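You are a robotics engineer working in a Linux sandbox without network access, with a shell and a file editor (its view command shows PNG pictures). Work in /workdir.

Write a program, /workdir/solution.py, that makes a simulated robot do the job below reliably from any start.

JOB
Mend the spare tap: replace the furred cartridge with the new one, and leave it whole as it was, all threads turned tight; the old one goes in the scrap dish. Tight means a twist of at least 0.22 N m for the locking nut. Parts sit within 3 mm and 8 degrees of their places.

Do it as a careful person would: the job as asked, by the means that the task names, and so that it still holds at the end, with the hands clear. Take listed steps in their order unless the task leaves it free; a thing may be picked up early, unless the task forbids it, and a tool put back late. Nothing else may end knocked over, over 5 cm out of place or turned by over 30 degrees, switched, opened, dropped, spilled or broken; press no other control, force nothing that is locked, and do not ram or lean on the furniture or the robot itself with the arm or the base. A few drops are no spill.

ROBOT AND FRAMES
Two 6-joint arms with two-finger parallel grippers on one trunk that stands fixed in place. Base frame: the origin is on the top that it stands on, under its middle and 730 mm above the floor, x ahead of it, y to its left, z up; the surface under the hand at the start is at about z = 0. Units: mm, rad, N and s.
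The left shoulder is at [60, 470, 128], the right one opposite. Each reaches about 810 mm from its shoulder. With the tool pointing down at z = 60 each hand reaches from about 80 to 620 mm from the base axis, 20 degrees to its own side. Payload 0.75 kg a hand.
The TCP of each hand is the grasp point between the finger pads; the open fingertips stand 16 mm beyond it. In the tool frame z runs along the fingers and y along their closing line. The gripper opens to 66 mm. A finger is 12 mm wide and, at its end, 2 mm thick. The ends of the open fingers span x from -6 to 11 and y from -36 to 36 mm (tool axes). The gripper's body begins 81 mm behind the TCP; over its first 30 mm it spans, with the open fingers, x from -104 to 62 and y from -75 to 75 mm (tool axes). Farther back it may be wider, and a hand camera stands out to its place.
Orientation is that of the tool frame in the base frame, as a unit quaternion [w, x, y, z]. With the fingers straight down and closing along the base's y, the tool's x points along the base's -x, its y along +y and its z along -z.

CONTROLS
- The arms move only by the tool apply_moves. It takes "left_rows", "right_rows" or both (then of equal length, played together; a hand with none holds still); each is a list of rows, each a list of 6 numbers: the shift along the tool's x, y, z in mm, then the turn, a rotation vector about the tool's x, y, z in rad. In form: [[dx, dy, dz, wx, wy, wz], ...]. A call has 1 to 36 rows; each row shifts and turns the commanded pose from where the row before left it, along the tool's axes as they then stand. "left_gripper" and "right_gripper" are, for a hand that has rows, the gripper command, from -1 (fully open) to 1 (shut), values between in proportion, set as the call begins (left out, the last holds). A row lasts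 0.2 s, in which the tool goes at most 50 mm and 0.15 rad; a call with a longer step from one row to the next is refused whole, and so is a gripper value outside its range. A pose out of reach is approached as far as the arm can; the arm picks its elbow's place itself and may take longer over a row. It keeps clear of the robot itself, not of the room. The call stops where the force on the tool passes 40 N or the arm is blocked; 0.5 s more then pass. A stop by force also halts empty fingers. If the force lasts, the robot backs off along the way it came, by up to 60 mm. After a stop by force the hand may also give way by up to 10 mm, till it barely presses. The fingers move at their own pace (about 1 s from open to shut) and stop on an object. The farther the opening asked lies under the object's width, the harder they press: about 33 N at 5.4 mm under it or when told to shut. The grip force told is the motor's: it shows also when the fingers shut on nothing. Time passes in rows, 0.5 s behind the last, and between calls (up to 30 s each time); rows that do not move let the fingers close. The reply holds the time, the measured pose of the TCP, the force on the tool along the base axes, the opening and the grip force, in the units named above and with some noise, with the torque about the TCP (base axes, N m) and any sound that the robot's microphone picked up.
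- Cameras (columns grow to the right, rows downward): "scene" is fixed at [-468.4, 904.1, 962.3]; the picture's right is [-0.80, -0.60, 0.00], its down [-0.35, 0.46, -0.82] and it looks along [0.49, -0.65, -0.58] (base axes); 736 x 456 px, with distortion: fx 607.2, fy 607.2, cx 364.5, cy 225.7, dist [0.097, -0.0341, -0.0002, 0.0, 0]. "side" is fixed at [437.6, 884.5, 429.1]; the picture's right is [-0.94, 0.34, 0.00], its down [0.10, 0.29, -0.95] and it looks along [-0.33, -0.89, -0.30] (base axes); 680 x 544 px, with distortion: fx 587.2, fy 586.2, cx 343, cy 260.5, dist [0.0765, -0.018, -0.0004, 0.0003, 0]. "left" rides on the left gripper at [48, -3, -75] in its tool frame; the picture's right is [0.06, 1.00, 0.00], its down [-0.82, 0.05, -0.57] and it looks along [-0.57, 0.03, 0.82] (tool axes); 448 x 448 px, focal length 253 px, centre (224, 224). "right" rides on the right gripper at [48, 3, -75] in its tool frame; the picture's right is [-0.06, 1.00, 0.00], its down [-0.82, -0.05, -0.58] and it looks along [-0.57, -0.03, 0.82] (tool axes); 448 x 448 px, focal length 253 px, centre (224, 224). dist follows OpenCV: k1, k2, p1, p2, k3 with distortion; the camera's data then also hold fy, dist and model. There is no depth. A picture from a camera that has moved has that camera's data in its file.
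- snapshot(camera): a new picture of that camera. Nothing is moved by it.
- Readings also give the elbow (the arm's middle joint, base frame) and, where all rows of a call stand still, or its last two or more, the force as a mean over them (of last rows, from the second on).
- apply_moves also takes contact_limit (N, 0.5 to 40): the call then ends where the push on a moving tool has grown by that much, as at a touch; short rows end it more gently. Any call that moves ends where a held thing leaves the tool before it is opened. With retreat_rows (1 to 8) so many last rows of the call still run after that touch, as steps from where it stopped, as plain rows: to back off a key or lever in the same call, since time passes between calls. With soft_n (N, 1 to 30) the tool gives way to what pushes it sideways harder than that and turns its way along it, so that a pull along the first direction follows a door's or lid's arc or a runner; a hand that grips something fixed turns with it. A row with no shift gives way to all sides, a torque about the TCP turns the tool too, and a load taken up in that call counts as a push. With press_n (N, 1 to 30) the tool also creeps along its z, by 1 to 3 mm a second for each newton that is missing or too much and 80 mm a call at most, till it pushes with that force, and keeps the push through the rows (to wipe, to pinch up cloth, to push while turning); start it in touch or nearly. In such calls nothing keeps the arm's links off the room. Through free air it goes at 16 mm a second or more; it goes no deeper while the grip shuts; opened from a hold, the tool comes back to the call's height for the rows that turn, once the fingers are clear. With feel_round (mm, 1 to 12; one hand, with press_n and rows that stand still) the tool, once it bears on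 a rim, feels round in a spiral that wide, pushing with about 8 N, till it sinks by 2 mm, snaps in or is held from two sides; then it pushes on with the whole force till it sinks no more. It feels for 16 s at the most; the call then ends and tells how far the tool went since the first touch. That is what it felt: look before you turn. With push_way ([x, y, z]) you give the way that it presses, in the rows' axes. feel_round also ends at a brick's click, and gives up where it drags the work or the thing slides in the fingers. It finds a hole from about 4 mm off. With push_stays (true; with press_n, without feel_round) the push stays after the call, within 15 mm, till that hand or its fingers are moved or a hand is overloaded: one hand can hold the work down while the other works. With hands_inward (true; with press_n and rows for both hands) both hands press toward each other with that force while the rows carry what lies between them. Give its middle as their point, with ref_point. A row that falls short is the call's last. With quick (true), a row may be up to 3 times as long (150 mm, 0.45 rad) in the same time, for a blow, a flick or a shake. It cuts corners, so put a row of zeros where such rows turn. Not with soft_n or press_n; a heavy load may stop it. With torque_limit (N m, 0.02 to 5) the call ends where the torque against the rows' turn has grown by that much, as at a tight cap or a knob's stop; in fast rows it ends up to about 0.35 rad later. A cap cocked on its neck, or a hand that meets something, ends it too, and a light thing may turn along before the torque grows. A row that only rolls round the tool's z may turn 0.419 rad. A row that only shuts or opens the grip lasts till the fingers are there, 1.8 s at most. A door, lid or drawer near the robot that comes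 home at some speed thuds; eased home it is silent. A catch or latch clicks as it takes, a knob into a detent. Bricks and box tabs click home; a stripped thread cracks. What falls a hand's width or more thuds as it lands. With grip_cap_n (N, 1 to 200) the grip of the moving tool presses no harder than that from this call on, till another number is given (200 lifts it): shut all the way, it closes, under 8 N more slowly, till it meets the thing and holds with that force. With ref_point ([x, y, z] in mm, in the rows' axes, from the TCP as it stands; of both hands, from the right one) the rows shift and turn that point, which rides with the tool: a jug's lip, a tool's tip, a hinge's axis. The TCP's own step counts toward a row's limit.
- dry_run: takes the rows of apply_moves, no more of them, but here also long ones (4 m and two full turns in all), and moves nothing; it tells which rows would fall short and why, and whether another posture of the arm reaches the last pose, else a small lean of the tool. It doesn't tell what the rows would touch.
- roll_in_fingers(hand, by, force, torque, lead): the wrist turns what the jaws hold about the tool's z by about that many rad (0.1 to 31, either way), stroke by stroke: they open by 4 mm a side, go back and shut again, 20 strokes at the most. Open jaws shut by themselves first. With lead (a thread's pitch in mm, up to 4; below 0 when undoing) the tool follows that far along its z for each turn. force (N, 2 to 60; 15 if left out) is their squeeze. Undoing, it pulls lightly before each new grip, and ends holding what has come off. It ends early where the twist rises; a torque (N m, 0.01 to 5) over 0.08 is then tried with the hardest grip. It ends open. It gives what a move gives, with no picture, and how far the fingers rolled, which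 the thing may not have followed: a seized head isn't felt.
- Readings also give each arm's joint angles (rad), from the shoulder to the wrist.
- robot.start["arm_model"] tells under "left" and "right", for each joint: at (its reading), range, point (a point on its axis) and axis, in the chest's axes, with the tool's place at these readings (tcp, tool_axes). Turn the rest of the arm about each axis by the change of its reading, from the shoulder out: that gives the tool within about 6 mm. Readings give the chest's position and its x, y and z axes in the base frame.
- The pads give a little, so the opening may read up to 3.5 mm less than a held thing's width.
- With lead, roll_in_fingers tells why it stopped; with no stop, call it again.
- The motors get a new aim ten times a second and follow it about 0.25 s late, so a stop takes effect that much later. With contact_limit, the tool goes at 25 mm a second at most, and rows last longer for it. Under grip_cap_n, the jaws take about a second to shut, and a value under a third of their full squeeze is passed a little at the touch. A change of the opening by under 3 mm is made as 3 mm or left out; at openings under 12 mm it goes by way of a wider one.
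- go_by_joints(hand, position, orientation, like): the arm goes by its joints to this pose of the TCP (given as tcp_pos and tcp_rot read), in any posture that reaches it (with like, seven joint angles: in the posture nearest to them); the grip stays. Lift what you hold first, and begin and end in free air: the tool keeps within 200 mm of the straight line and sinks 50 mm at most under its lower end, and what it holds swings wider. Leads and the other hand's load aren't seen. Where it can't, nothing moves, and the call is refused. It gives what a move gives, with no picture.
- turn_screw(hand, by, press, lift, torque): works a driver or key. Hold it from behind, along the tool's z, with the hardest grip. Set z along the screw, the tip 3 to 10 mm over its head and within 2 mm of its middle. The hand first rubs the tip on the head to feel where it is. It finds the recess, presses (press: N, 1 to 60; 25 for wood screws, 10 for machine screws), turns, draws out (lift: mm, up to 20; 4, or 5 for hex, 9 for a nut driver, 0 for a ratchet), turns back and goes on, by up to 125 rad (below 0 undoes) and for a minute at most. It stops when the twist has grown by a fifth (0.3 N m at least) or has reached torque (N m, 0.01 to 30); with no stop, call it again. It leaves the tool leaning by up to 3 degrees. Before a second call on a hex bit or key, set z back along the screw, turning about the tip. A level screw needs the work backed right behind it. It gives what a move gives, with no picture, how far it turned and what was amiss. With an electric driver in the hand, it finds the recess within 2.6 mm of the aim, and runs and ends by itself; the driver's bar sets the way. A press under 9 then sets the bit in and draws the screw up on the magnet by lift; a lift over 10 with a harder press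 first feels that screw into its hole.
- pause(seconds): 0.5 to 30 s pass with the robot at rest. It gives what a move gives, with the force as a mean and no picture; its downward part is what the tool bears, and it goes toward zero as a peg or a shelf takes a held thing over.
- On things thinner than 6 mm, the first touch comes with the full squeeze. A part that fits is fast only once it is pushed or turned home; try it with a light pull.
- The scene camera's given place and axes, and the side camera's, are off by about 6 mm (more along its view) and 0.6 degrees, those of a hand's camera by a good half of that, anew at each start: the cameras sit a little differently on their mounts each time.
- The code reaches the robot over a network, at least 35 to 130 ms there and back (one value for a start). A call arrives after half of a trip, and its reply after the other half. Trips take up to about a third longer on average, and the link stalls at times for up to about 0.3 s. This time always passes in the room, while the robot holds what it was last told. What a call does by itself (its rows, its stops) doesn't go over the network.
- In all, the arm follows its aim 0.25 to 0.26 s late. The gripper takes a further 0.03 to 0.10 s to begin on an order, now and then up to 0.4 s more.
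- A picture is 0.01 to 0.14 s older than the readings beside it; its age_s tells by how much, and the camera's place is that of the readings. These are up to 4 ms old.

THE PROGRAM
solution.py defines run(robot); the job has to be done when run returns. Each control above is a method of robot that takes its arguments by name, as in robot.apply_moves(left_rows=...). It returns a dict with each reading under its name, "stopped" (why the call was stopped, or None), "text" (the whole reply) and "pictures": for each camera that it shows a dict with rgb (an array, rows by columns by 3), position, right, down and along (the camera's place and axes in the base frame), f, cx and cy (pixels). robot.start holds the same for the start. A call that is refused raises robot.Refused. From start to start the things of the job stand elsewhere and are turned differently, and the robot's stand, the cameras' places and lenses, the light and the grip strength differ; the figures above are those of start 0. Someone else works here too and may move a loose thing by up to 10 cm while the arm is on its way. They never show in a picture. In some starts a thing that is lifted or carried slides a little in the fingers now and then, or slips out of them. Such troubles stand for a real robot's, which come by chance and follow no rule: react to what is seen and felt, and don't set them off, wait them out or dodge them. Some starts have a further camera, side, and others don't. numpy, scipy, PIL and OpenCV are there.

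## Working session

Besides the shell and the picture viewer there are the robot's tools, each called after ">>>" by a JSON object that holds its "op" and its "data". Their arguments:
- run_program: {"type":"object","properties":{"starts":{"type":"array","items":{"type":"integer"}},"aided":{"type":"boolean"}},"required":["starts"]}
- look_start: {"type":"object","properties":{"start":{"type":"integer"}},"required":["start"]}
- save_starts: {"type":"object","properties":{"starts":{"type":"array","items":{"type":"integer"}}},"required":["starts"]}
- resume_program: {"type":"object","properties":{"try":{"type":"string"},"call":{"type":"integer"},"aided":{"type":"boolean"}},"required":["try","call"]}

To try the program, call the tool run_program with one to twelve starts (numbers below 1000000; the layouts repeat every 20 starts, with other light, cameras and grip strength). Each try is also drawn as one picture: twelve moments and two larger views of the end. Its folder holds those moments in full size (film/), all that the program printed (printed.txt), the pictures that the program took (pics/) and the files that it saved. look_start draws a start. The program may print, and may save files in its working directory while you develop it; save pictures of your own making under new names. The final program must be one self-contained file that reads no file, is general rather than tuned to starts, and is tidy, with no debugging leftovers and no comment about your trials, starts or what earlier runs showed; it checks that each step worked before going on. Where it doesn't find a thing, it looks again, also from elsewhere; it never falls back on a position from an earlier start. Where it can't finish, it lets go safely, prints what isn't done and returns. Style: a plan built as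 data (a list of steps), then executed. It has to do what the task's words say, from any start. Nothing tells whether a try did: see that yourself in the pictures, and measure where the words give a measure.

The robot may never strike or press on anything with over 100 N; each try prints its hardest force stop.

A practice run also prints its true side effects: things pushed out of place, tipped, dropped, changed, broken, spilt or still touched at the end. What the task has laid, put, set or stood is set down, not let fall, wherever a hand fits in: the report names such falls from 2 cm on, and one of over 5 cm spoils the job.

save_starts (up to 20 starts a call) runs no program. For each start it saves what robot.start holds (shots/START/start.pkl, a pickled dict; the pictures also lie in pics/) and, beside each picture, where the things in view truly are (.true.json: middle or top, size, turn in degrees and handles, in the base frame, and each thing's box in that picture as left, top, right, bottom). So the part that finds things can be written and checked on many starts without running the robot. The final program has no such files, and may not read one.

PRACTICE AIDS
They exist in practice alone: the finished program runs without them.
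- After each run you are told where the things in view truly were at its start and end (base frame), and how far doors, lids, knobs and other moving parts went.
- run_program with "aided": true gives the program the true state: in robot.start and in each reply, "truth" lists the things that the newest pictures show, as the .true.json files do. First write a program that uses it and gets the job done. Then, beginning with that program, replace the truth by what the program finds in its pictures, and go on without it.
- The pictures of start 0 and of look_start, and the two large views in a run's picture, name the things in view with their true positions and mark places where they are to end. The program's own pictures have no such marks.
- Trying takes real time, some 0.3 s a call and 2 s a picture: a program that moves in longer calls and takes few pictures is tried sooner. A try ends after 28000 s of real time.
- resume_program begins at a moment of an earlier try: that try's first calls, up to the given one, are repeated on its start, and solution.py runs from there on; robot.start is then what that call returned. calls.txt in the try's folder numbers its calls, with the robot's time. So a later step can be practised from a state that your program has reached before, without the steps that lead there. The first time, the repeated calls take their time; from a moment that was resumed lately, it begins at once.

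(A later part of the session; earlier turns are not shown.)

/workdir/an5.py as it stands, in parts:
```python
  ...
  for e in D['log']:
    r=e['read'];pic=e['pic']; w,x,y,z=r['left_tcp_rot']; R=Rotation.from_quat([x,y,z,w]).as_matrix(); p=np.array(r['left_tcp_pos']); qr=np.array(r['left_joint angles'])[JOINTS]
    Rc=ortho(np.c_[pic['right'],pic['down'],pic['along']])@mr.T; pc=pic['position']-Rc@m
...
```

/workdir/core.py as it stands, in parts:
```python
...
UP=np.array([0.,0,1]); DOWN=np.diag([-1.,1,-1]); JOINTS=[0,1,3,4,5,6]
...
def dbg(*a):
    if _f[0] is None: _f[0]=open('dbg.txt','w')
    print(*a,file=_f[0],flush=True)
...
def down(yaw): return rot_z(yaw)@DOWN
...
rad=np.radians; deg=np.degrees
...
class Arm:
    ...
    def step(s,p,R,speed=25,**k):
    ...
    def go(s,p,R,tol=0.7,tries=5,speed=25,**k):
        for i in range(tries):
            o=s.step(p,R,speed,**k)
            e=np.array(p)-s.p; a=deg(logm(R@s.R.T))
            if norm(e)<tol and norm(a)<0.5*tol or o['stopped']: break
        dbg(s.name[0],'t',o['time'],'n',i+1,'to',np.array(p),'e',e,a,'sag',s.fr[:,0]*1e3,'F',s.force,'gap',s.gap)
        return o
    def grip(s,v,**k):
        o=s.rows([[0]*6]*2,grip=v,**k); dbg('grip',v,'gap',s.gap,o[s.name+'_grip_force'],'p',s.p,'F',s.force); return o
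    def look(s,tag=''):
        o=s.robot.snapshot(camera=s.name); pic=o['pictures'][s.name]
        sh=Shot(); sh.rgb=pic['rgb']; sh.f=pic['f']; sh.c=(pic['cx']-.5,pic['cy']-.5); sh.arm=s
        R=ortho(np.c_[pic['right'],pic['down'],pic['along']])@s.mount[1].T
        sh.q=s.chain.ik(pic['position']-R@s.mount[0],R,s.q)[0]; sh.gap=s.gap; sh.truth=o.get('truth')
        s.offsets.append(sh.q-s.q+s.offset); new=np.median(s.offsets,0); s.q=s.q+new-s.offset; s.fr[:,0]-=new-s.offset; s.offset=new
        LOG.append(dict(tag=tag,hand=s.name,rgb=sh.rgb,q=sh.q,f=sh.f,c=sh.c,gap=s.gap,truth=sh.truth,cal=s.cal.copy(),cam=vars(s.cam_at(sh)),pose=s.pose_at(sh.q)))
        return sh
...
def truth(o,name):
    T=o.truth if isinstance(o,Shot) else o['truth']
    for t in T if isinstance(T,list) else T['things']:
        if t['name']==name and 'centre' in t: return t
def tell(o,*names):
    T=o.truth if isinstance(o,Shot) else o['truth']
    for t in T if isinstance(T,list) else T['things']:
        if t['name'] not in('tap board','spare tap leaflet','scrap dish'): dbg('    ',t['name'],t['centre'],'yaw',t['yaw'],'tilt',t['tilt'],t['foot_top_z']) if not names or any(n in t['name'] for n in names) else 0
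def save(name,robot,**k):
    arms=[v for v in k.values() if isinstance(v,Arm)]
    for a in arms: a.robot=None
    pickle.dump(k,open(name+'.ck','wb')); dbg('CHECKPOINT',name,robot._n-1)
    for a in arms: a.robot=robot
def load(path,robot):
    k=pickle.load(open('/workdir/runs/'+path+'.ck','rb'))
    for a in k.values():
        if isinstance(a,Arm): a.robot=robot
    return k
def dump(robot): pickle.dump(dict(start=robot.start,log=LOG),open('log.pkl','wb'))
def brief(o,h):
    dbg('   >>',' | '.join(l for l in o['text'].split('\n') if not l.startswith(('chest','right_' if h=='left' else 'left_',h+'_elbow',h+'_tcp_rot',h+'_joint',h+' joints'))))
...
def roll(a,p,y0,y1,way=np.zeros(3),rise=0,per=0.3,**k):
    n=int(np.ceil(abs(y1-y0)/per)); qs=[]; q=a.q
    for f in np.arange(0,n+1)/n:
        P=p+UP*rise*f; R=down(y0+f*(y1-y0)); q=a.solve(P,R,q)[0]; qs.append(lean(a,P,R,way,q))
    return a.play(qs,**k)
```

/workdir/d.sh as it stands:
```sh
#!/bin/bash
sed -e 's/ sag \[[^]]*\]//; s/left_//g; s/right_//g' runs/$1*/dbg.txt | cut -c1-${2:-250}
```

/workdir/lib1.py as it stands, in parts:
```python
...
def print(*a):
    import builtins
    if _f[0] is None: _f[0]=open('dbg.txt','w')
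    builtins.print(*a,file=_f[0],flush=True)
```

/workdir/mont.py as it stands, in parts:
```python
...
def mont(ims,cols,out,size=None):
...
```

```bash
cd /workdir; cat > solution.py <<'E'
import sys; sys.path.insert(0,'/workdir')
from core import *
def run(robot):
  try:
    K=load('012_start0/two',robot); L,R,S,c,z=K['L'],K['R'],K['S'],K['c'],K['z']
    a,b=rad(-235),rad(85)
    o=roll(L,c+[0,0,z-1],b,a,0*UP,-1.4)
    z-=1.35; L.grip(-1); roll(L,c+[0,0,z],a,b); L.step(c+[0,0,z],down(b)); L.grip(1)
    save('three',robot,L=L,R=R,S=S,c=c,z=z)
    y=b
    for i in range(30):
        d=rad(10)
        o=roll(L,c+[0,0,z],y,y-d,per=0.06); y-=d; sh=L.look('turn'); n=truth(sh,'locking nut'); t=truth(sh,'tap body')
        dbg('cmd %.1f yaw %.1f'%(deg(y),deg(L.yaw)),L.p,'M',o['left_moment'],'F',L.force,L.gap,'nut',n['yaw'],n['foot_top_z'],'tap',t['yaw'],t['centre'],[l for l in o['text'].split('\n') if 'sound' in l or 'hear' in l])
        if abs(t['yaw']+90)>4: break
  finally: dump(robot)
E
```

```text
(no output)
```

>>> {"op": "resume_program", "data": {"try": "012_start0", "call": 202, "aided": true}}

```text
start 0: the program crashed; ended at 403 s after 60 calls; force stops 0; side effects: none; picture: runs/013_start0/film.png
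truly, at the start (base frame, mm): new cartridge middle [201.0, -84.0, 46.0], turned -9.0 degrees; dome cover middle [145.0, 45.0, 140.0], turned -90.0 degrees; tap lever middle [145.0, 79.0, 173.0], turned -90.0 degrees; scrap dish top [110.0, -175.0, 19.0], turned -8.0 degrees; tap body middle [145.0, 71.0, 73.0], turned -90.0 degrees; tap board middle [195.0, 55.0, 8.0], turned -90.0 degrees; spare tap leaflet middle [462.0, 232.0, 133.0], turned -92.0 degrees; scrap dish middle [110.0, -175.0, 26.0], turned -8.0 degrees
truly, at the end (base frame, mm): new cartridge middle [134.0, 50.0, 142.0], turned -91.0 degrees; locking nut middle [135.0, 50.0, 137.0], turned 31.0 degrees; dome cover middle [165.0, 275.0, 36.0], turned -90.0 degrees; tap lever middle [266.0, 279.0, 27.0], turned -90.0 degrees; furred cartridge middle [274.0, 66.0, 46.0], turned -90.0 degrees; scrap dish top [110.0, -175.0, 19.0], turned -8.0 degrees; tap body middle [135.0, 76.0, 73.0], turned -91.0 degrees; tap board middle [195.0, 55.0, 8.0], turned -90.0 degrees; scrap dish middle [110.0, -175.0, 26.0], turned -8.0 degrees; spare tap leaflet middle [462.0, 232.0, 133.0], turned -92.0 degrees
Traceback (most recent call last):
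  File "solution.py", line 13, in run
    o=roll(L,c+[0,0,z],y,y-d,per=0.06); y-=d; sh=L.look('turn'); n=truth(sh,'locking nut'); t=truth(sh,'tap body')
  File "/workdir/core.py", line 271, in roll
    return a.play(qs,**k)
           ~~~~~~^^^^^^^^
  File "/workdir/core.py", line 107, in play
    if not any(w in k for w in('contact_limit','torque_limit')): raise Trouble(o['stopped'])
                                                                 ^^^^^^^^^^^^^^^^^^^^^^^^^^^
core.Trouble: stopped in row 4 (left hand): the held thing left the tool; the commanded pose is now the measured one
```

```bash
cd /workdir; ./d.sh 013 200
```

```text
grip -1 gap 66.0 0.1 p [145.6  44.1 148.3] F [ 1.4 -2.8  1.8]
grip 1 gap 44.5 33.0 p [144.9  44.7 148.2] F [-0.9  1.9 -0.1]
CHECKPOINT three 5
cmd 75.0 yaw 75.3 [144.8  44.8 148.1] M [0.07, 0.15, 0.03] F [-0.9 -2.4  0.5] 44.5 nut -138.0 [124.0, 151.0] tap -90.0 [145.0, 71.0, 73.0] []
cmd 65.0 yaw 65.5 [144.8  44.9 148.1] M [0.01, 0.15, 0.08] F [0.  1.  0.4] 44.5 nut -148.0 [124.0, 151.0] tap -90.0 [145.0, 71.0, 73.0] []
cmd 55.0 yaw 55.4 [144.8  44.8 148.1] M [-0.16, 0.01, 0.03] F [-1.2  6.5  0. ] 44.5 nut -158.0 [124.0, 151.0] tap -90.0 [145.0, 71.0, 73.0] []
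cmd 45.0 yaw 45.3 [144.7  45.  148.1] M [0.45, 0.13, 0.04] F [ 0.8 -5.5  1.8] 44.5 nut -168.0 [123.0, 151.0] tap -90.0 [145.0, 71.0, 73.0] []
cmd 35.0 yaw 35.6 [144.6  45.  147.9] M [0.53, 0.36, 0.09] F [ 0.7 -7.7  7.6] 44.5 nut -178.0 [123.0, 151.0] tap -90.0 [145.0, 71.0, 73.0] []
cmd 25.0 yaw 25.2 [144.7  44.9 148. ] M [0.03, -0.06, 0.05] F [-1.5  3.5 -0.1] 44.5 nut 172.0 [123.0, 151.0] tap -90.0 [145.0, 71.0, 73.0] []
cmd 15.0 yaw 15.7 [144.6  45.1 148. ] M [0.21, 0.03, 0.09] F [-1.7  2.8  0.3] 44.5 nut 162.0 [123.0, 151.0] tap -90.0 [145.0, 71.0, 73.0] []
cmd 5.0 yaw 5.5 [144.7  45.1 147.9] M [0.31, 0.09, 0.07] F [-1.2  1.7 -0.3] 44.5 nut 152.0 [123.0, 151.0] tap -90.0 [145.0, 71.0, 73.0] []
cmd -5.0 yaw -4.4 [144.7  45.2 147.9] M [0.45, 0.16, 0.07] F [ 0.1 -3.2  1.4] 44.5 nut 142.0 [123.0, 151.0] tap -90.0 [145.0, 71.0, 73.0] []
cmd -15.0 yaw -14.5 [144.7  45.2 147.9] M [0.45, 0.04, 0.07] F [ 0.4 -4.7  0.7] 44.5 nut 132.0 [123.0, 151.0] tap -90.0 [145.0, 71.0, 73.0] []
cmd -25.0 yaw -24.4 [144.6  45.2 147.8] M [0.2, -0.02, 0.05] F [-1.   1.  -0.4] 44.5 nut 122.0 [123.0, 151.0] tap -90.0 [145.0, 71.0, 73.0] []
cmd -35.0 yaw -34.7 [144.7  45.2 147.8] M [-0.05, -0.16, 0.06] F [-2.6  6.6 -0.8] 44.5 nut 112.0 [123.0, 151.0] tap -90.0 [145.0, 71.0, 73.0] []
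cmd -45.0 yaw -44.4 [144.7  45.2 147.8] M [-0.11, -0.13, 0.05] F [-1.9  6.4 -0.2] 44.5 nut 102.0 [123.0, 151.0] tap -90.0 [145.0, 71.0, 73.0] []
cmd -55.0 yaw -54.2 [144.8  45.3 147.9] M [0.14, 0.27, 0.11] F [ 0.5 -2.1  1.7] 44.5 nut 92.0 [123.0, 151.0] tap -90.0 [145.0, 71.0, 73.0] []
cmd -65.0 yaw -64.2 [144.8  45.4 147.9] M [0.28, 0.29, 0.08] F [ 0.4 -1.5  4.2] 44.5 nut 82.0 [123.0, 151.0] tap -90.0 [145.0, 71.0, 73.0] []
cmd -75.0 yaw -74.2 [144.9  45.4 147.8] M [0.2, 0.32, 0.11] F [ 0.6 -1.5  0.5] 44.5 nut 72.0 [123.0, 150.0] tap -90.0 [145.0, 71.0, 73.0] []
cmd -85.0 yaw -84.3 [144.9  45.4 147.7] M [0.01, 0.24, 0.06] F [-1.5  4.4 -0.6] 44.5 nut 62.0 [123.0, 150.0] tap -90.0 [145.0, 71.0, 73.0] []
cmd -95.0 yaw -94.5 [144.9  45.5 147.8] M [-0.06, 0.05, 0.03] F [-1.2  4.4 -0.5] 44.5 nut 52.0 [123.0, 150.0] tap -90.0 [145.0, 71.0, 73.0] []
cmd -105.0 yaw -103.9 [144.9  45.3 147.7] M [0.08, 0.15, 0.2] F [ 0.1  0.9 -0.5] 44.5 nut 43.0 [123.0, 150.0] tap -90.0 [145.0, 71.0, 73.0] []
cmd -115.0 yaw -112.7 [145.1  45.7 147.7] M [0.17, 0.09, 0.43] F [-0.6 -1.2  2.4] 44.5 nut 36.0 [123.0, 150.0] tap -90.0 [145.0, 71.0, 73.0] []
cmd -125.0 yaw -122.9 [145.   45.4 147.7] M [-0.3, -0.16, 0.47] F [-2.4  7.3  1. ] 43.9 nut 35.0 [123.0, 150.0] tap -90.0 [145.0, 71.0, 73.0] []
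cmd -135.0 yaw -132.2 [145.8  46.2 147.6] M [-0.06, 0.07, 0.57] F [-0.9  4.8 -0.7] 44.2 nut 32.0 [123.0, 150.0] tap -90.0 [145.0, 71.0, 73.0] []
cmd -145.0 yaw -142.6 [148.6  47.6 147.7] M [0.37, 0.02, 0.42] F [2.6 2.9 1. ] 43.6 nut 32.0 [123.0, 150.0] tap -90.0 [145.0, 71.0, 73.0] []
cmd -155.0 yaw -152.6 [152.2  48.6 147.6] M [0.29, 0.13, 0.41] F [3.9 3.4 1.6] 42.7 nut 32.0 [123.0, 150.0] tap -90.0 [145.0, 71.0, 73.0] []
cmd -165.0 yaw -162.5 [156.1  48.7 147.6] M [0.14, 0.06, 0.3] F [6.  4.2 0.4] 40.6 nut 31.0 [123.0, 150.0] tap -90.0 [145.0, 71.0, 73.0] []
cmd -175.0 yaw -172.7 [158.6  46.6 147.8] M [0.09, 0.04, 0.21] F [8.2 1.8 0.9] 37.8 nut 31.0 [123.0, 150.0] tap -91.0 [144.0, 70.0, 73.0] []
cmd -185.0 yaw 176.8 [160.4  42.8 148.8] M [-0.45, 0.15, 0.07] F [10.6 -6.8  0.3] 30.6 nut 29.0 [123.0, 152.0] tap -93.0 [142.0, 70.0, 74.0] []
STOP stopped in row 4 (left hand): the held thing left the tool; the commanded pose is now the measured one
```

```bash
cd /workdir
cat > solution.py <<'E'
import sys; sys.path.insert(0,'/workdir')
from core import *
def run(robot):
  try:
    K=load('013_start0/three',robot); L,R,S,c,z=K['L'],K['R'],K['S'],K['c'],K['z']
    a,b=rad(-235),rad(85)
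    y=b
    def rep(o):
        sh=L.look('turn'); n=truth(sh,'locking nut'); t=truth(sh,'tap body')
        dbg('cmd %.1f yaw %.1f'%(deg(y),deg(L.yaw)),L.p,'M',o['left_moment'],'F',L.force,L.gap,'nut',n['yaw'],n['foot_top_z'],'tap',t['yaw'],t['centre'])
    for i in range(2):
        o=roll(L,c+[0,0,z],y,y-rad(160),per=0.1,torque_limit=0.15); y-=rad(160); rep(o); dbg(o['text'])
        if o['stopped']: break
    y=L.yaw
    for i in range(6):
        if o['left_moment'][2]>0.38: break
        o=roll(L,c+[0,0,z],y,y-rad(3),per=0.03); y-=rad(3); rep(o)
    L.grip(-1); L.learn=True
    L.go(c+[0,0,205],down(rad(-120)),tol=3); L.go(c+[0,0,205],DOWN,tol=3); tell(L.look('tight'),'nut')
    P=c+[20,230,0]
    L.go(P+[0,0,205],DOWN,tol=3); L.go(P+[0,0,100],DOWN,tol=1); L.look('dome'); L.go(P+[0,0,48],DOWN,speed=10); L.look('dome')
    L.grip(1); tell(L.look('dome held'),'dome')
    L.go(P+[0,0,220],DOWN,tol=3);  L.go(c+[0,0,220],DOWN,tol=1); tell(L.look('dome over'),'dome')
    L.go(c+[0,0,190],DOWN,speed=10); tell(L.look('dome over'),'dome')
    save('domeover',robot,L=L,R=R,S=S,c=c)
    L.learn=False
    for z in (175,165,158,154,151,148,145,142,139):
        o=L.step(c+[0,0,z],DOWN,speed=3); brief(o,'left'); dbg(z,L.p); tell(L.look('in'),'dome')
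        if 'snap' in o['text']: dbg(o['text']); dbg({k:v for k,v in o.items() if k not in('text','pictures','truth')}); break
    L.step(L.p,DOWN);L.grip(-1); L.learn=True
    L.go(c+[0,0,215],DOWN,tol=3); tell(L.look('dome on'),'dome')
    P=c+[122,200,0]; Y=down(rad(-90))
    L.go(P+[0,0,215],Y,tol=3); L.go(P+[0,0,90],Y,tol=1); L.look('lever'); L.go(P+[0,0,34],Y,speed=10); L.look('lever')
    L.grip(1); tell(L.look('lever held'),'lever')
    L.go(P+[0,0,220],Y,tol=3);  L.go(c+[0,0,220],Y,tol=1); tell(L.look('lever over'),'lever')
    L.go(c+[0,0,200],Y,speed=10); tell(L.look('lever over'),'lever')
    save('leverover',robot,L=L,R=R,S=S,c=c)
    L.learn=False
    for z in (194,190,186,183,180,177,174,171,168):
        o=L.step(c+[0,0,z],Y,speed=3); brief(o,'left'); dbg(z,L.p); tell(L.look('in'),'lever')
        if 'snap' in o['text']: break
    L.step(L.p,Y);L.grip(-1); L.learn=True
    L.go(c+[0,0,235],Y,tol=3); tell(L.look('done'))
  finally: dump(robot)
E
```

```text
(no output)
```

>>> {"op": "resume_program", "data": {"try": "013_start0", "call": 207, "aided": true}}

```text
start 0: the program ran to its end; ended at 504 s after 107 calls; force stops 0; side effects: none; picture: runs/014_start0/film.png
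truly, at the start (base frame, mm): new cartridge middle [201.0, -84.0, 46.0], turned -9.0 degrees; dome cover middle [145.0, 45.0, 140.0], turned -90.0 degrees; tap lever middle [145.0, 79.0, 173.0], turned -90.0 degrees; scrap dish top [110.0, -175.0, 19.0], turned -8.0 degrees; tap body middle [145.0, 71.0, 73.0], turned -90.0 degrees; tap board middle [195.0, 55.0, 8.0], turned -90.0 degrees; spare tap leaflet middle [462.0, 232.0, 133.0], turned -92.0 degrees; scrap dish middle [110.0, -175.0, 26.0], turned -8.0 degrees
truly, at the end (base frame, mm): new cartridge middle [144.0, 45.0, 142.0], turned -91.0 degrees; locking nut middle [145.0, 45.0, 137.0], turned 36.0 degrees; dome cover middle [145.0, 45.0, 140.0], turned -90.0 degrees; tap lever middle [144.0, 78.0, 173.0], turned -89.0 degrees; furred cartridge middle [275.0, 66.0, 46.0], turned -90.0 degrees; scrap dish top [110.0, -175.0, 19.0], turned -8.0 degrees; tap body middle [145.0, 71.0, 73.0], turned -90.0 degrees; tap board middle [195.0, 55.0, 8.0], turned -90.0 degrees; scrap dish middle [110.0, -175.0, 26.0], turned -8.0 degrees; spare tap leaflet middle [462.0, 232.0, 133.0], turned -92.0 degrees
```

```bash
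cd /workdir; ./d.sh 014 420
```

```text
cmd -75.0 yaw -74.5 [144.7  45.2 147.7] M [-0.27, 0.06, 0.02] F [-1.6  7.7  0.2] 44.5 nut 72.0 [123.0, 150.0] tap -90.0 [145.0, 71.0, 73.0]
time: 362.5
tcp_pos: [149.5, 43.0, 147.9]
tcp_rot: [0.018, 0.602, 0.798, 0.017]
ft_force: [-1.6, 7.7, 0.2]
moment: [-0.27, 0.06, 0.02]
finger_gap: 44.5
grip_force: 33.3
joint angles: [1.388, 0.281, 0.0, 1.464, -0.051, 1.395, 0.103]
elbow: [86.1, 332.0, 399.9]
tcp_pos: [228.4, -351.5, 303.0]
tcp_rot: [0.007, -0.001, 1.0, 0.004]
ft_force: [-0.5, -0.2, -0.6]
moment: [-0.01, 0.02, -0.01]
finger_gap: 66.0
grip_force: 0.1
joint angles: [0.614, -0.482, 0.0, 1.778, 0.0, 1.829, 0.613]
elbow: [-10.1, -520.2, 421.9]
left joints allow a turn about the tool's z of: [3.142, -2.967]
chest position: [0.2, 0.1, 128.0]
chest axes: [[1.0, 0.0, 0.0], [0.0, 1.0, 0.0], [0.0, 0.0, 1.0]]
STOP stopped in row 8 (left hand): the torque grew by the amount asked; the commanded pose is now the measured one
cmd -235.0 yaw -108.8 [144.9  45.4 147.6] M [-0.4, -0.01, -0.33] F [-0.2  6.5  0.5] 44.5 nut 38.0 [123.0, 150.0] tap -90.0 [145.0, 71.0, 73.0]
time: 365.0
tcp_pos: [149.6, 43.0, 147.8]
tcp_rot: [0.011, 0.81, 0.585, 0.022]
ft_force: [-0.2, 6.5, 0.5]
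moment: [-0.4, -0.01, -0.33]
finger_gap: 44.5
grip_force: 32.2
joint angles: [1.386, 0.281, 0.0, 1.464, -0.051, 1.395, -0.496]
elbow: [86.1, 332.0, 399.9]
tcp_pos: [228.4, -351.5, 303.0]
tcp_rot: [0.007, -0.001, 1.0, 0.004]
ft_force: [0.3, 0.5, -0.4]
moment: [-0.01, 0.02, -0.01]
finger_gap: 66.0
grip_force: 0.0
joint angles: [0.614, -0.482, 0.0, 1.778, 0.0, 1.829, 0.613]
elbow: [-10.1, -520.2, 421.9]
left joints allow a turn about the tool's z of: [2.443, -3.491]
chest position: [0.2, 0.1, 128.0]
chest axes: [[1.0, 0.0, 0.0], [0.0, 1.0, 0.0], [0.0, 0.0, 1.0]]
stopped in row 8 (left hand): the torque grew by the amount asked; the commanded pose is now the measured one
cmd -111.8 yaw -109.0 [145.1  45.4 147.6] M [0.07, -0.01, 0.36] F [-0.8  0.2 -4.7] 44.5 nut 38.0 [123.0, 150.0] tap -90.0 [145.0, 71.0, 73.0]
cmd -114.8 yaw -111.9 [144.9  44.9 147.6] M [0.31, -0.08, 0.39] F [-1.3 -4.4  0.3] 44.5 nut 36.0 [123.0, 150.0] tap -90.0 [145.0, 71.0, 73.0]
grip -1 gap 66.0 0.1 p [145.4  44.7 147.9] F [ 1.3 -5.2 -2.2]
l t 372.9 n 2 to [145.  45. 205.] e [-1.2  0.2  0.5] [ 0.2  0.  -0.7] F [ 1.8 -7.1  3.6] gap 66.0
l t 379.4 n 2 to [145.  45. 205.] e [ 0.2 -0.3 -1. ] [-0.  -0.1 -0.1] F [-1.2  4.4 -4.8] gap 66.0
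     locking nut [145.0, 45.0, 137.0] yaw 36.0 tilt 0 [123.0, 150.0]
l t 385.9 n 3 to [165. 275. 205.] e [ 0.2 -0.5 -0.9] [ 0.3 -0.  -0.1] F [-0.2 -1.6  1.7] gap 66.0
l t 391.4 n 3 to [165. 275. 100.] e [-0.2 -0.1 -0.7] [ 0.2 -0.1 -0.1] F [-1.5  1.1 -1.9] gap 66.0
l t 398.6 n 4 to [165. 275.  48.] e [-0.1 -0.   0.3] [ 0.  -0.   0.1] F [ 1.2 -1.7 -1.5] gap 66.0
grip 1 gap 49.6 32.6 p [165.1 275.1  47.7] F [ 2.9 -4.8 -0.1]
     dome cover [165.0, 275.0, 36.0] yaw -90.0 tilt 0 [15.0, 57.0]
l t 403.3 n 1 to [165. 275. 220.] e [ 0.7 -2.1 -1.6] [ 0.2  0.2 -0.4] F [-0.7  1.5 -1.6] gap 49.6
l t 413.1 n 5 to [145.  45. 220.] e [-0.8 -0.8  0. ] [-0.   0.1 -0.1] F [  2.  -10.4   4.8] gap 49.6
     dome cover [145.0, 46.0, 208.0] yaw -90.0 tilt 0 [187.0, 229.0]
l t 419.6 n 4 to [145.  45. 190.] e [-0.3 -0.1 -0.1] [-0.  -0.   0.1] F [ 1.1 -3.6  1. ] gap 49.6
     dome cover [145.0, 45.0, 178.0] yaw -90.0 tilt 0 [157.0, 199.0]
CHECKPOINT domeover 40
   >> time: 422.1 | tcp_pos: [150.1, 42.1, 176.5] | ft_force: [-1.2, 4.0, -1.4] | moment: [-0.19, -0.06, -0.01] | finger_gap: 49.6 | grip_force: 33.1
175 [145.3  44.4 176.2]
     dome cover [145.0, 44.0, 164.0] yaw -90.0 tilt 0 [143.0, 185.0]
   >> time: 424.3 | tcp_pos: [150.4, 42.1, 166.8] | ft_force: [1.4, -5.4, 5.1] | moment: [0.41, 0.2, 0.01] | finger_gap: 49.6 | grip_force: 32.7
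165 [145.5  44.4 166.5]
     dome cover [145.0, 44.0, 154.0] yaw -90.0 tilt 0 [133.0, 175.0]
   >> time: 426.2 | tcp_pos: [149.9, 42.4, 159.8] | ft_force: [-1.5, 10.9, -5.5] | moment: [-0.31, 0.01, 0.01] | finger_gap: 49.6 | grip_force: 32.8
158 [145.1  44.7 159.5]
     dome cover [145.0, 45.0, 147.0] yaw -90.0 tilt 0 [126.0, 169.0]
   >> time: 427.9 | tcp_pos: [149.7, 42.1, 157.0] | ft_force: [0.1, 6.6, -3.9] | moment: [-0.3, 0.0, -0.02] | finger_gap: 49.6 | grip_force: 32.2
154 [145.   44.4 156.8]
     dome cover [145.0, 44.0, 145.0] yaw -90.0 tilt 0 [123.0, 166.0]
   >> time: 429.7 | tcp_pos: [149.9, 42.2, 153.5] | ft_force: [0.2, 3.2, 0.7] | moment: [-0.23, 0.04, 0.02] | finger_gap: 49.6 | grip_force: 32.9
151 [145.1  44.4 153.1]
     dome cover [145.0, 44.0, 141.0] yaw -90.0 tilt 0 [120.0, 162.0]
   >> time: 431.4 | tcp_pos: [149.9, 42.3, 153.5] | ft_force: [1.3, -2.2, 8.8] | moment: [0.25, 0.18, -0.01] | finger_gap: 49.6 | grip_force: 33.0
148 [145.2  44.6 153.1]
     dome cover [145.0, 44.0, 141.0] yaw -90.0 tilt 0 [120.0, 162.0]
   >> time: 433.4 | tcp_pos: [149.9, 42.3, 153.4] | ft_force: [1.0, -8.1, 14.1] | moment: [0.58, 0.29, 0.02] | finger_gap: 49.6 | grip_force: 32.5
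145 [145.1  44.6 153.1]
     dome cover [145.0, 44.0, 141.0] yaw -90.0 tilt 1 [120.0, 162.0]
   >> time: 435.6 | tcp_pos: [149.9, 42.5, 152.2] | ft_force: [0.3, 4.5, 12.2] | moment: [0.53, 0.06, -0.02] | finger_gap: 49.6 | grip_force: 32.6 | heard: snap
142 [145.1  44.9 151.9]
     dome cover [145.0, 45.0, 140.0] yaw -90.0 tilt 0 [119.0, 161.0]
time: 435.6
tcp_pos: [149.9, 42.5, 152.2]
tcp_rot: [0.027, -0.005, 1.0, -0.002]
ft_force: [0.3, 4.5, 12.2]
moment: [0.53, 0.06, -0.02]
finger_gap: 49.6
grip_force: 32.6
joint angles: [1.388, 0.272, 0.0, 1.464, -0.052, 1.393, 1.407]
elbow: [85.2, 334.0, 400.9]
tcp_pos: [228.4, -351.5, 303.0]
tcp_rot: [0.007, -0.001, 1.0, 0.004]
ft_force: [0.1, -0.8, -0.4]
moment: [-0.02, -0.03, 0.01]
finger_gap: 66.0
grip_force: 0.1
joint angles: [0.614, -0.482, 0.0, 1.778, 0.0, 1.829, 0.613]
elbow: [-10.1, -520.2, 421.9]
left joints allow a turn about the tool's z of: [4.363, -1.571]
chest position: [0.2, 0.1, 128.0]
chest axes: [[1.0, 0.0, 0.0001], [0.0, 1.0, 0.0], [-0.0001, 0.0, 1.0]]
heard: snap
{'stopped': None, 'time': 435.6, 'tcp_pos': [149.9, 42.5, 152.2], 'tcp_rot': [0.027, -0.005, 1.0, -0.002], 'ft_force': [0.3, 4.5, 12.2], 'moment': [0.53, 0.06, -0.02], 'finger_gap': 49.6, 'grip_force': 32.6, 'joint angles': [1.388, 0.272, 0.0, 1.464, -0.052, 1.393, 1.407], 'elbow': [85.2, 334.0, 400.9], 'tcp_pos': [228.4, -351.5, 303.0], 'tcp_rot': [0.007, -0.001, 1.0, 0.004], 'ft_force': [0.1, -0.8, -0.4], 'moment':
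grip -1 gap 65.6 0.1 p [145.5  44.8 151.8] F [ 0.4  4.  -2.5]
l t 440.6 n 1 to [145.  45. 215.] e [0.3 0.3 1.9] [-0.1 -0.1  0.2] F [-0.5 -0.1 -1.6] gap 65.6
     dome cover [145.0, 45.0, 140.0] yaw -90.0 tilt 0 [119.0, 161.0]
l t 446.8 n 2 to [267. 245. 215.] e [ 1.1 -0.5  1.8] [-0.  -0.5 -0.5] F [-4.3  6.4 -5.9] gap 65.6
l t 453.7 n 4 to [267. 245.  90.] e [-0.5  0.2  0.4] [-0.   0.   0.1] F [ 2.5 -4.   0.7] gap 65.6
l t 461.2 n 4 to [267. 245.  34.] e [ 0.1  0.2 -0.1] [0. 0. 0.] F [ 2.6 -1.3 -0.1] gap 65.6
grip 1 gap 40.0 33.2 p [266.7 244.7  34.1] F [1.9 0.1 0.4]
     tap lever [267.0, 279.0, 27.0] yaw -89.0 tilt 0 [15.0, 39.0]
l t 468.1 n 2 to [267. 245. 220.] e [ 0.  -0.   0.2] [-0.2 -0.1  0. ] F [-4.1  3.8 -7. ] gap 40.1
l t 477.6 n 5 to [145.  45. 220.] e [-0.3 -0.3 -0.5] [-0.  -0.   0.1] F [-1.2  7.4 -6.9] gap 40.1
     tap lever [145.0, 80.0, 213.0] yaw -89.0 tilt 0 [201.0, 225.0]
l t 483.8 n 4 to [145.  45. 200.] e [ 0.  -0.3  0.4] [-0.1  0.2 -0.1] F [ 1.7 -4.9  0.2] gap 40.1
     tap lever [144.0, 80.0, 192.0] yaw -89.0 tilt 0 [180.0, 205.0]
CHECKPOINT leverover 87
   >> time: 485.5 | tcp_pos: [149.8, 42.3, 196.4] | ft_force: [0.8, -3.9, -0.7] | moment: [-0.07, -0.08, 0.02] | finger_gap: 40.1 | grip_force: 32.8
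194 [144.9  44.5 196.1]
     tap lever [144.0, 80.0, 189.0] yaw -89.0 tilt 0 [177.0, 201.0]
   >> time: 487.4 | tcp_pos: [150.7, 41.7, 193.3] | ft_force: [0.9, -9.6, 4.5] | moment: [0.31, -0.03, 0.02] | finger_gap: 40.1 | grip_force: 33.0
190 [145.7  44.  192.9]
     tap lever [145.0, 79.0, 186.0] yaw -89.0 tilt 0 [173.0, 198.0]
   >> time: 489.5 | tcp_pos: [150.0, 41.6, 187.5] | ft_force: [-0.4, -0.6, -3.7] | moment: [0.02, 0.06, 0.0] | finger_gap: 40.1 | grip_force: 32.9
186 [145.1  43.8 187.1]
     tap lever [145.0, 79.0, 180.0] yaw -89.0 tilt 1 [167.0, 192.0]
   >> time: 491.2 | tcp_pos: [150.0, 41.5, 185.2] | ft_force: [-2.4, 6.3, -8.5] | moment: [-0.45, -0.12, 0.01] | finger_gap: 40.1 | grip_force: 33.5
183 [145.2  43.9 184.8]
     tap lever [145.0, 79.0, 177.0] yaw -89.0 tilt 1 [165.0, 190.0]
   >> time: 492.9 | tcp_pos: [150.0, 41.3, 182.2] | ft_force: [-1.0, 2.1, -5.5] | moment: [-0.36, -0.13, 0.04] | finger_gap: 40.1 | grip_force: 33.4
180 [145.1  43.6 181.9]
     tap lever [145.0, 79.0, 175.0] yaw -89.0 tilt 1 [162.0, 187.0]
   >> time: 494.7 | tcp_pos: [150.1, 41.2, 181.7] | ft_force: [-0.1, -0.1, 1.0] | moment: [-0.24, -0.03, -0.01] | finger_gap: 40.1 | grip_force: 33.1
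177 [145.2  43.6 181.4]
     tap lever [145.0, 79.0, 174.0] yaw -89.0 tilt 1 [161.0, 187.0]
   >> time: 496.6 | tcp_pos: [150.3, 41.2, 182.1] | ft_force: [0.1, -11.7, 11.0] | moment: [0.44, 0.1, 0.05] | finger_gap: 40.1 | grip_force: 32.5
174 [145.4  43.6 181.7]
     tap lever [145.0, 78.0, 174.0] yaw -89.0 tilt 1 [161.0, 187.0]
   >> time: 498.8 | tcp_pos: [149.6, 41.5, 180.7] | ft_force: [1.1, -9.2, 7.8] | moment: [0.35, 0.17, 0.06] | finger_gap: 40.1 | grip_force: 32.9 | heard: snap
171 [144.8  43.7 180.4]
     tap lever [144.0, 79.0, 173.0] yaw -89.0 tilt 1 [160.0, 186.0]
grip -1 gap 66.0 0.2 p [145.5  44.2 180.6] F [ 0.3  1.3 -3.8]
l t 504.0 n 1 to [145.  45. 235.] e [-0.9 -0.9 -1.7] [ 0.   0.1 -0. ] F [-0.3  3.6 -4.6] gap 66.0
     new cartridge [144.0, 45.0, 142.0] yaw -91.0 tilt 0 [111.0, 173.0]
     locking nut [145.0, 45.0, 137.0] yaw 36.0 tilt 0 [123.0, 150.0]
     dome cover [145.0, 45.0, 140.0] yaw -90.0 tilt 0 [119.0, 161.0]
     tap lever [144.0, 78.0, 173.0] yaw -89.0 tilt 0 [161.0, 185.0]
     furred cartridge [275.0, 66.0, 46.0] yaw -90.0 tilt 0 [15.0, 77.0]
     tap body [145.0, 71.0, 73.0] yaw -90.0 tilt 0 [15.0, 131.0]
```

```bash
cd /workdir
cat mont.py; ls shots/1 shots/1/pics; python3 - <<'E'
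import pickle,cv2,numpy as np
from mont import mont
ims=[]
for i in range(20):
    s=pickle.load(open(f'shots/{i}/start.pkl','rb'))
    im=s['pictures']['left']['rgb'][...,::-1].copy(); im=cv2.resize(im,(330,330)); cv2.putText(im,str(i),(3,20),0,.7,(0,0,255),2); ims.append(im)
    print(i,s['left_tcp_pos'],s['right_tcp_pos'],s['left_tcp_rot'],s['pictures']['left']['f'],s['pictures']['left']['rgb'].shape,s['chest position'])
mont(ims,5,'v/a.png')
E
```

```text
import sys,cv2,numpy as np
def mont(ims,cols,out,size=None):
    if size is None: size=(max(i.shape[1] for i in ims),max(i.shape[0] for i in ims))
    w,h=size
    rows=(len(ims)+cols-1)//cols
    M=np.zeros((rows*h,cols*w,3),np.uint8)
    for k,i in enumerate(ims):
        s=min(w/i.shape[1],h/i.shape[0])
        if abs(s-1)>1e-6: i=cv2.resize(i,None,fx=s,fy=s,interpolation=cv2.INTER_CUBIC if s>1 else cv2.INTER_AREA)
        i=i[:h,:w]
        M[k//cols*h:k//cols*h+i.shape[0],k%cols*w:k%cols*w+i.shape[1]]=i
    cv2.imwrite(out,M)
if __name__=='__main__':
    out=sys.argv[1]; cols=int(sys.argv[2]); 
    fs=sys.argv[3:]; size=None
    if 'x' in fs[0] and fs[0].replace('x','').isdigit():
        size=tuple(map(int,fs[0].split('x'))); fs=fs[1:]
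    ims=[]
    for f in fs:
        i=cv2.imread(f); cv2.putText(i,'/'.join(f.split('/')[-3:])[-34:],(3,14),0,0.45,(0,255,255),1); ims.append(i)
    mont(ims,cols,out,size)
shots/1:
pics
start.pkl

shots/1/pics:
000_left.json
000_left.png
000_left.true.json
000_right.json
000_right.png
000_right.true.json
000_scene.json
000_scene.png
000_scene.true.json
000_side.json
000_side.png
000_side.true.json
0 [278.2, 84.0, 323.7] [259.0, -130.7, 324.9] [-0.003, 0.0, 1.0, 0.006] 252.9 (448, 448, 3) [0.2, 0.1, 128.0]
1 [278.7, 84.0, 323.9] [266.2, -116.1, 324.1] [-0.003, -0.001, 1.0, 0.006] 252.9 (448, 448, 3) [-0.0, -0.1, 128.0]
2 [261.8, 125.2, 324.4] [310.0, -172.1, 324.6] [-0.003, 0.001, 1.0, 0.005] 252.9 (448, 448, 3) [0.1, 0.1, 128.0]
3 [260.8, 127.5, 325.0] [272.3, -100.6, 323.8] [-0.003, -0.001, 1.0, 0.004] 252.9 (448, 448, 3) [0.0, -0.1, 128.0]
4 [263.5, 122.4, 324.9] [270.2, -105.6, 324.5] [-0.003, 0.0, 1.0, 0.004] 252.9 (448, 448, 3) [-0.1, -0.1, 127.9]
5 [264.5, 118.9, 324.9] [273.4, -97.8, 324.3] [-0.003, 0.0, 1.0, 0.004] 252.9 (448, 448, 3) [-0.0, 0.1, 128.2]
6 [259.4, 130.7, 324.9] [267.2, -113.7, 324.2] [-0.003, 0.0, 1.0, 0.005] 252.9 (448, 448, 3) [0.2, -0.0, 128.0]
7 [274.2, 95.9, 324.3] [256.5, -134.2, 324.9] [-0.003, 0.0, 1.0, 0.005] 252.9 (448, 448, 3) [0.2, -0.0, 127.9]
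8 [275.2, 91.5, 324.6] [264.6, -119.9, 324.8] [-0.003, 0.001, 1.0, 0.004] 252.9 (448, 448, 3) [0.0, 0.1, 127.8]
9 [264.7, 118.9, 344.9] [255.3, -137.8, 324.9] [-0.003, 0.0, 1.0, 0.005] 252.9 (448, 448, 3) [-0.2, -0.1, 127.8]
10 [300.1, 470.1, 326.3] [326.4, -413.4, 325.9] [-0.003, 0.003, 1.0, 0.001] 252.9 (448, 448, 3) [0.1, -0.1, 127.9]
11 [259.3, 130.7, 324.8] [273.1, -98.2, 324.2] [-0.003, 0.0, 1.0, 0.005] 252.9 (448, 448, 3) [0.0, -0.1, 127.8]
12 [261.5, 125.5, 325.3] [257.4, -133.7, 324.5] [-0.002, 0.001, 1.0, 0.004] 252.9 (448, 448, 3) [0.1, -0.0, 127.9]
13 [267.1, 113.9, 324.0] [265.3, -118.1, 323.8] [-0.003, 0.0, 1.0, 0.006] 252.9 (448, 448, 3) [0.1, 0.0, 128.0]
14 [275.7, 91.6, 324.6] [254.4, -138.1, 324.6] [-0.003, 0.0, 1.0, 0.005] 252.9 (448, 448, 3) [0.1, -0.1, 128.2]
15 [277.1, 87.1, 324.3] [262.2, -123.9, 324.9] [-0.003, 0.0, 1.0, 0.005] 252.9 (448, 448, 3) [0.1, 0.1, 127.9]
16 [274.4, 96.1, 324.6] [265.5, -116.8, 324.3] [-0.003, -0.001, 1.0, 0.005] 252.9 (448, 448, 3) [0.1, 0.0, 128.1]
17 [257.6, 133.8, 325.3] [275.4, -90.9, 324.0] [-0.003, 0.0, 1.0, 0.004] 252.9 (448, 448, 3) [0.2, -0.2, 128.0]
18 [270.7, 104.5, 324.5] [255.2, -137.8, 324.9] [-0.003, 0.001, 1.0, 0.005] 252.9 (448, 448, 3) [0.0, -0.0, 127.9]
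19 [300.1, 470.8, 326.6] [316.4, -394.0, 325.9] [-0.003, 0.001, 1.0, 0.001] 252.9 (448, 448, 3) [0.0, -0.0, 128.0]
```

View /workdir/v/a.png

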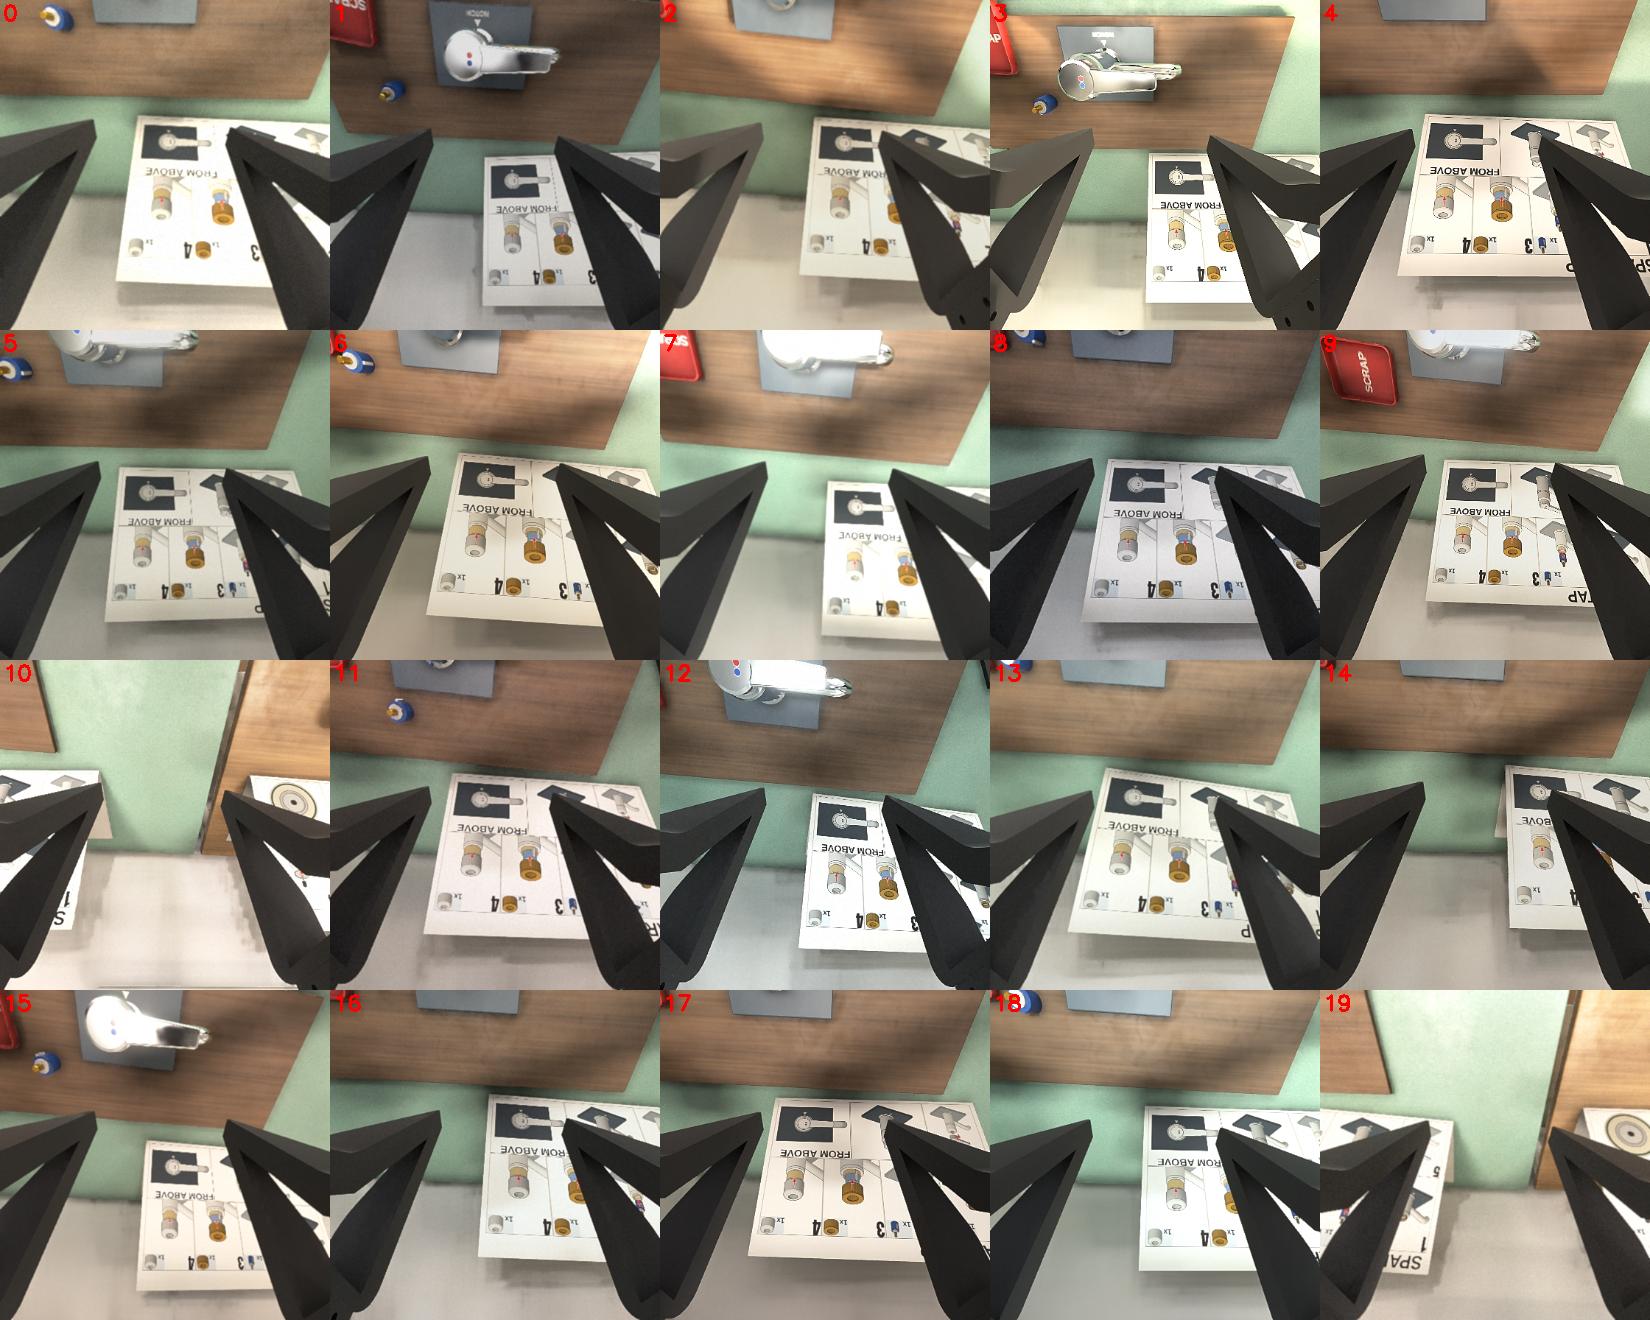

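```bash
cd /workdir; python3 - <<'E'
import json,glob,numpy as np
for i in range(20):
    T={}
    for f in glob.glob(f'shots/{i}/pics/*.true.json'):
        d=json.load(open(f)); d=d if isinstance(d,list) else d['things']
        for t in d:
            if 'centre' in t: T[t['name']]=t
    g=lambda n:(T[n]['centre'][:2],T[n]['yaw']) if n in T else None
    tap=np.array(T['dome cover']['centre'][:2]) if 'dome cover' in T else None
    nc=np.array(T['new cartridge']['centre'][:2]); di=np.array(T['scrap dish']['centre'][:2])
    r=lambda p,s:int(np.hypot(p[0]-60,p[1]-470*s))
    print(i,tap,'cart',nc,nc-tap,T['new cartridge']['yaw'],'rL',r(nc,1),'rR',r(nc,-1),'dish',di,di-tap,T['scrap dish']['yaw'],r(di,1),r(di,-1),'leaf',g('spare tap leaflet'),[n for n in T if n not in('dome cover','new cartridge','scrap dish','spare tap leaflet','tap lever','tap body','tap board')])
E
python3 - <<'E'
import pickle
s=pickle.load(open('/workdir/shots/1/start.pkl','rb'))
print(s['arm_model']['left']); print(s['arm_model']['right']['range'])
E
```

```text
0 [145.  45.] cart [201. -84.] [  56. -129.] -9.0 rL 571 rR 410 dish [ 110. -175.] [ -35. -220.] -8.0 646 299 leaf ([462.0, 232.0], -92.0) []
1 [245.  45.] cart [ 318. -114.] [  73. -159.] 57.0 rL 638 rR 439 dish [ 189. -161.] [ -56. -206.] -99.0 644 334 leaf ([550.0, 276.0], -85.0) []
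2 [145.  45.] cart [121. -97.] [ -24. -142.] 93.0 rL 570 rR 377 dish [ 145. -175.] [   0. -220.] -90.0 650 307 leaf ([439.0, 322.0], -89.0) []
3 [245.  45.] cart [311. -83.] [  66. -128.] 63.0 rL 607 rR 461 dish [ 202. -163.] [ -43. -208.] 88.0 648 338 leaf ([533.0, 327.0], -90.0) []
4 [145.  45.] cart [124. -80.] [ -21. -125.] -90.0 rL 553 rR 395 dish [ 145. -175.] [   0. -220.] -90.0 650 307 leaf ([467.0, 207.0], -92.0) []
5 [195.  45.] cart [236. -99.] [  41. -144.] 166.0 rL 595 rR 410 dish [ 195. -175.] [   0. -220.] -90.0 658 324 leaf ([519.0, 245.0], -91.0) []
6 [145.  45.] cart [206. -95.] [  61. -140.] 179.0 rL 583 rR 402 dish [ 145. -175.] [   0. -220.] -90.0 650 307 leaf ([451.0, 267.0], -90.0) []
7 [195.  45.] cart [139. -74.] [ -56. -119.] 160.0 rL 549 rR 403 dish [ 195. -175.] [   0. -220.] -90.0 658 324 leaf ([524.0, 317.0], -88.0) []
8 [145.  45.] cart [178. -86.] [  33. -131.] 124.0 rL 568 rR 401 dish [ 145. -175.] [   0. -220.] -90.0 650 307 leaf ([478.0, 219.0], -90.0) []
9 [195.  45.] cart [ 149. -172.] [ -46. -217.] 40.0 rL 648 rR 311 dish [ 257. -115.] [  62. -160.] 177.0 617 405 leaf ([509.0, 230.0], -87.0) []
10 [195. -55.] cart [290. -79.] [ 95. -24.] 173.0 rL 595 rR 453 dish [ 160. -279.] [ -35. -224.] -64.0 755 215 leaf None []
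11 [145.  45.] cart [237. -22.] [ 92. -67.] -95.0 rL 522 rR 481 dish [ 138. -146.] [  -7. -191.] -84.0 620 333 leaf ([437.0, 267.0], -89.0) []
12 [195.  45.] cart [147. -86.] [ -48. -131.] -174.0 rL 562 rR 393 dish [ 195. -175.] [   0. -220.] -90.0 658 324 leaf ([495.0, 334.0], -93.0) []
13 [145.  45.] cart [180. -89.] [  35. -134.] -110.0 rL 571 rR 399 dish [ 145. -175.] [   0. -220.] -90.0 650 307 leaf ([461.0, 219.0], -95.0) []
14 [145.  45.] cart [148. -91.] [   3. -136.] -5.0 rL 567 rR 389 dish [ 145. -175.] [   0. -220.] -90.0 650 307 leaf ([449.0, 353.0], -93.0) []
15 [245.  45.] cart [315. -87.] [  70. -132.] -66.0 rL 612 rR 460 dish [ 245. -175.] [   0. -220.] -90.0 671 348 leaf ([572.0, 299.0], -91.0) []
16 [145.  45.] cart [166. -85.] [  21. -130.] 41.0 rL 565 rR 399 dish [ 145. -175.] [   0. -220.] -90.0 650 307 leaf ([441.0, 295.0], -92.0) []
17 [145.  45.] cart [124. -80.] [ -21. -125.] -90.0 rL 553 rR 395 dish [ 145. -175.] [   0. -220.] -90.0 650 307 leaf ([437.0, 230.0], -89.0) []
18 [145.  45.] cart [199. -88.] [  54. -133.] 44.0 rL 575 rR 406 dish [ 145. -175.] [   0. -220.] -90.0 650 307 leaf ([451.0, 304.0], -89.0) []
19 [195. -55.] cart [ 158. -158.] [ -37. -103.] 0.0 rL 635 rR 327 dish [ 195. -275.] [   0. -220.] -90.0 757 237 leaf ([510.0, 174.0], -94.0) []
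{'at': [1.05592, 0.47839, 0.0, 0.54332, -0.00052, 2.13419, 1.05558], 'range': [[-3.05433, 3.05433], [-1.81514, 1.22173], [0.0, 0.0], [0.03491, 3.10669], [-3.05433, 3.05433], [-1.8326, 2.19911], [-3.05433, 3.05433]], 'point': [[60.0, 470.0, -48.0], [60.0, 470.0, 0.0], [60.0, 470.0, 0.0], [154.0, 303.8, 238.9], [238.0, 155.3, 343.3], [280.0, 81.1, 395.5], [279.3, 82.4, 290.8]], 'axis': [[0.0, 0.0, -1.0], [0.8704, 0.4924, 0.0], [0.0, 0.0, 0.0], [0.8704, 0.4924, 0.0], [-0.42, 0.7424, -0.5219], [0.8702, 0.4926, 0.0005], [0.0067, -0.0127, 0.9999]], 'slides': [False, False, False, False, False, False, False], 'tcp': [278.8, 83.6, 195.8], 'tool_axes': [[-1.0, -0.0007, 0.0058], [-0.0006, 0.9999, 0.0127], [-0.0059, 0.0127, -0.9999]]}
[[-3.05433, 3.05433], [-1.81514, 1.22173], [0.0, 0.0], [0.03491, 3.10669], [-3.05433, 3.05433], [-1.8326, 2.19911], [-3.05433, 3.05433]]
```

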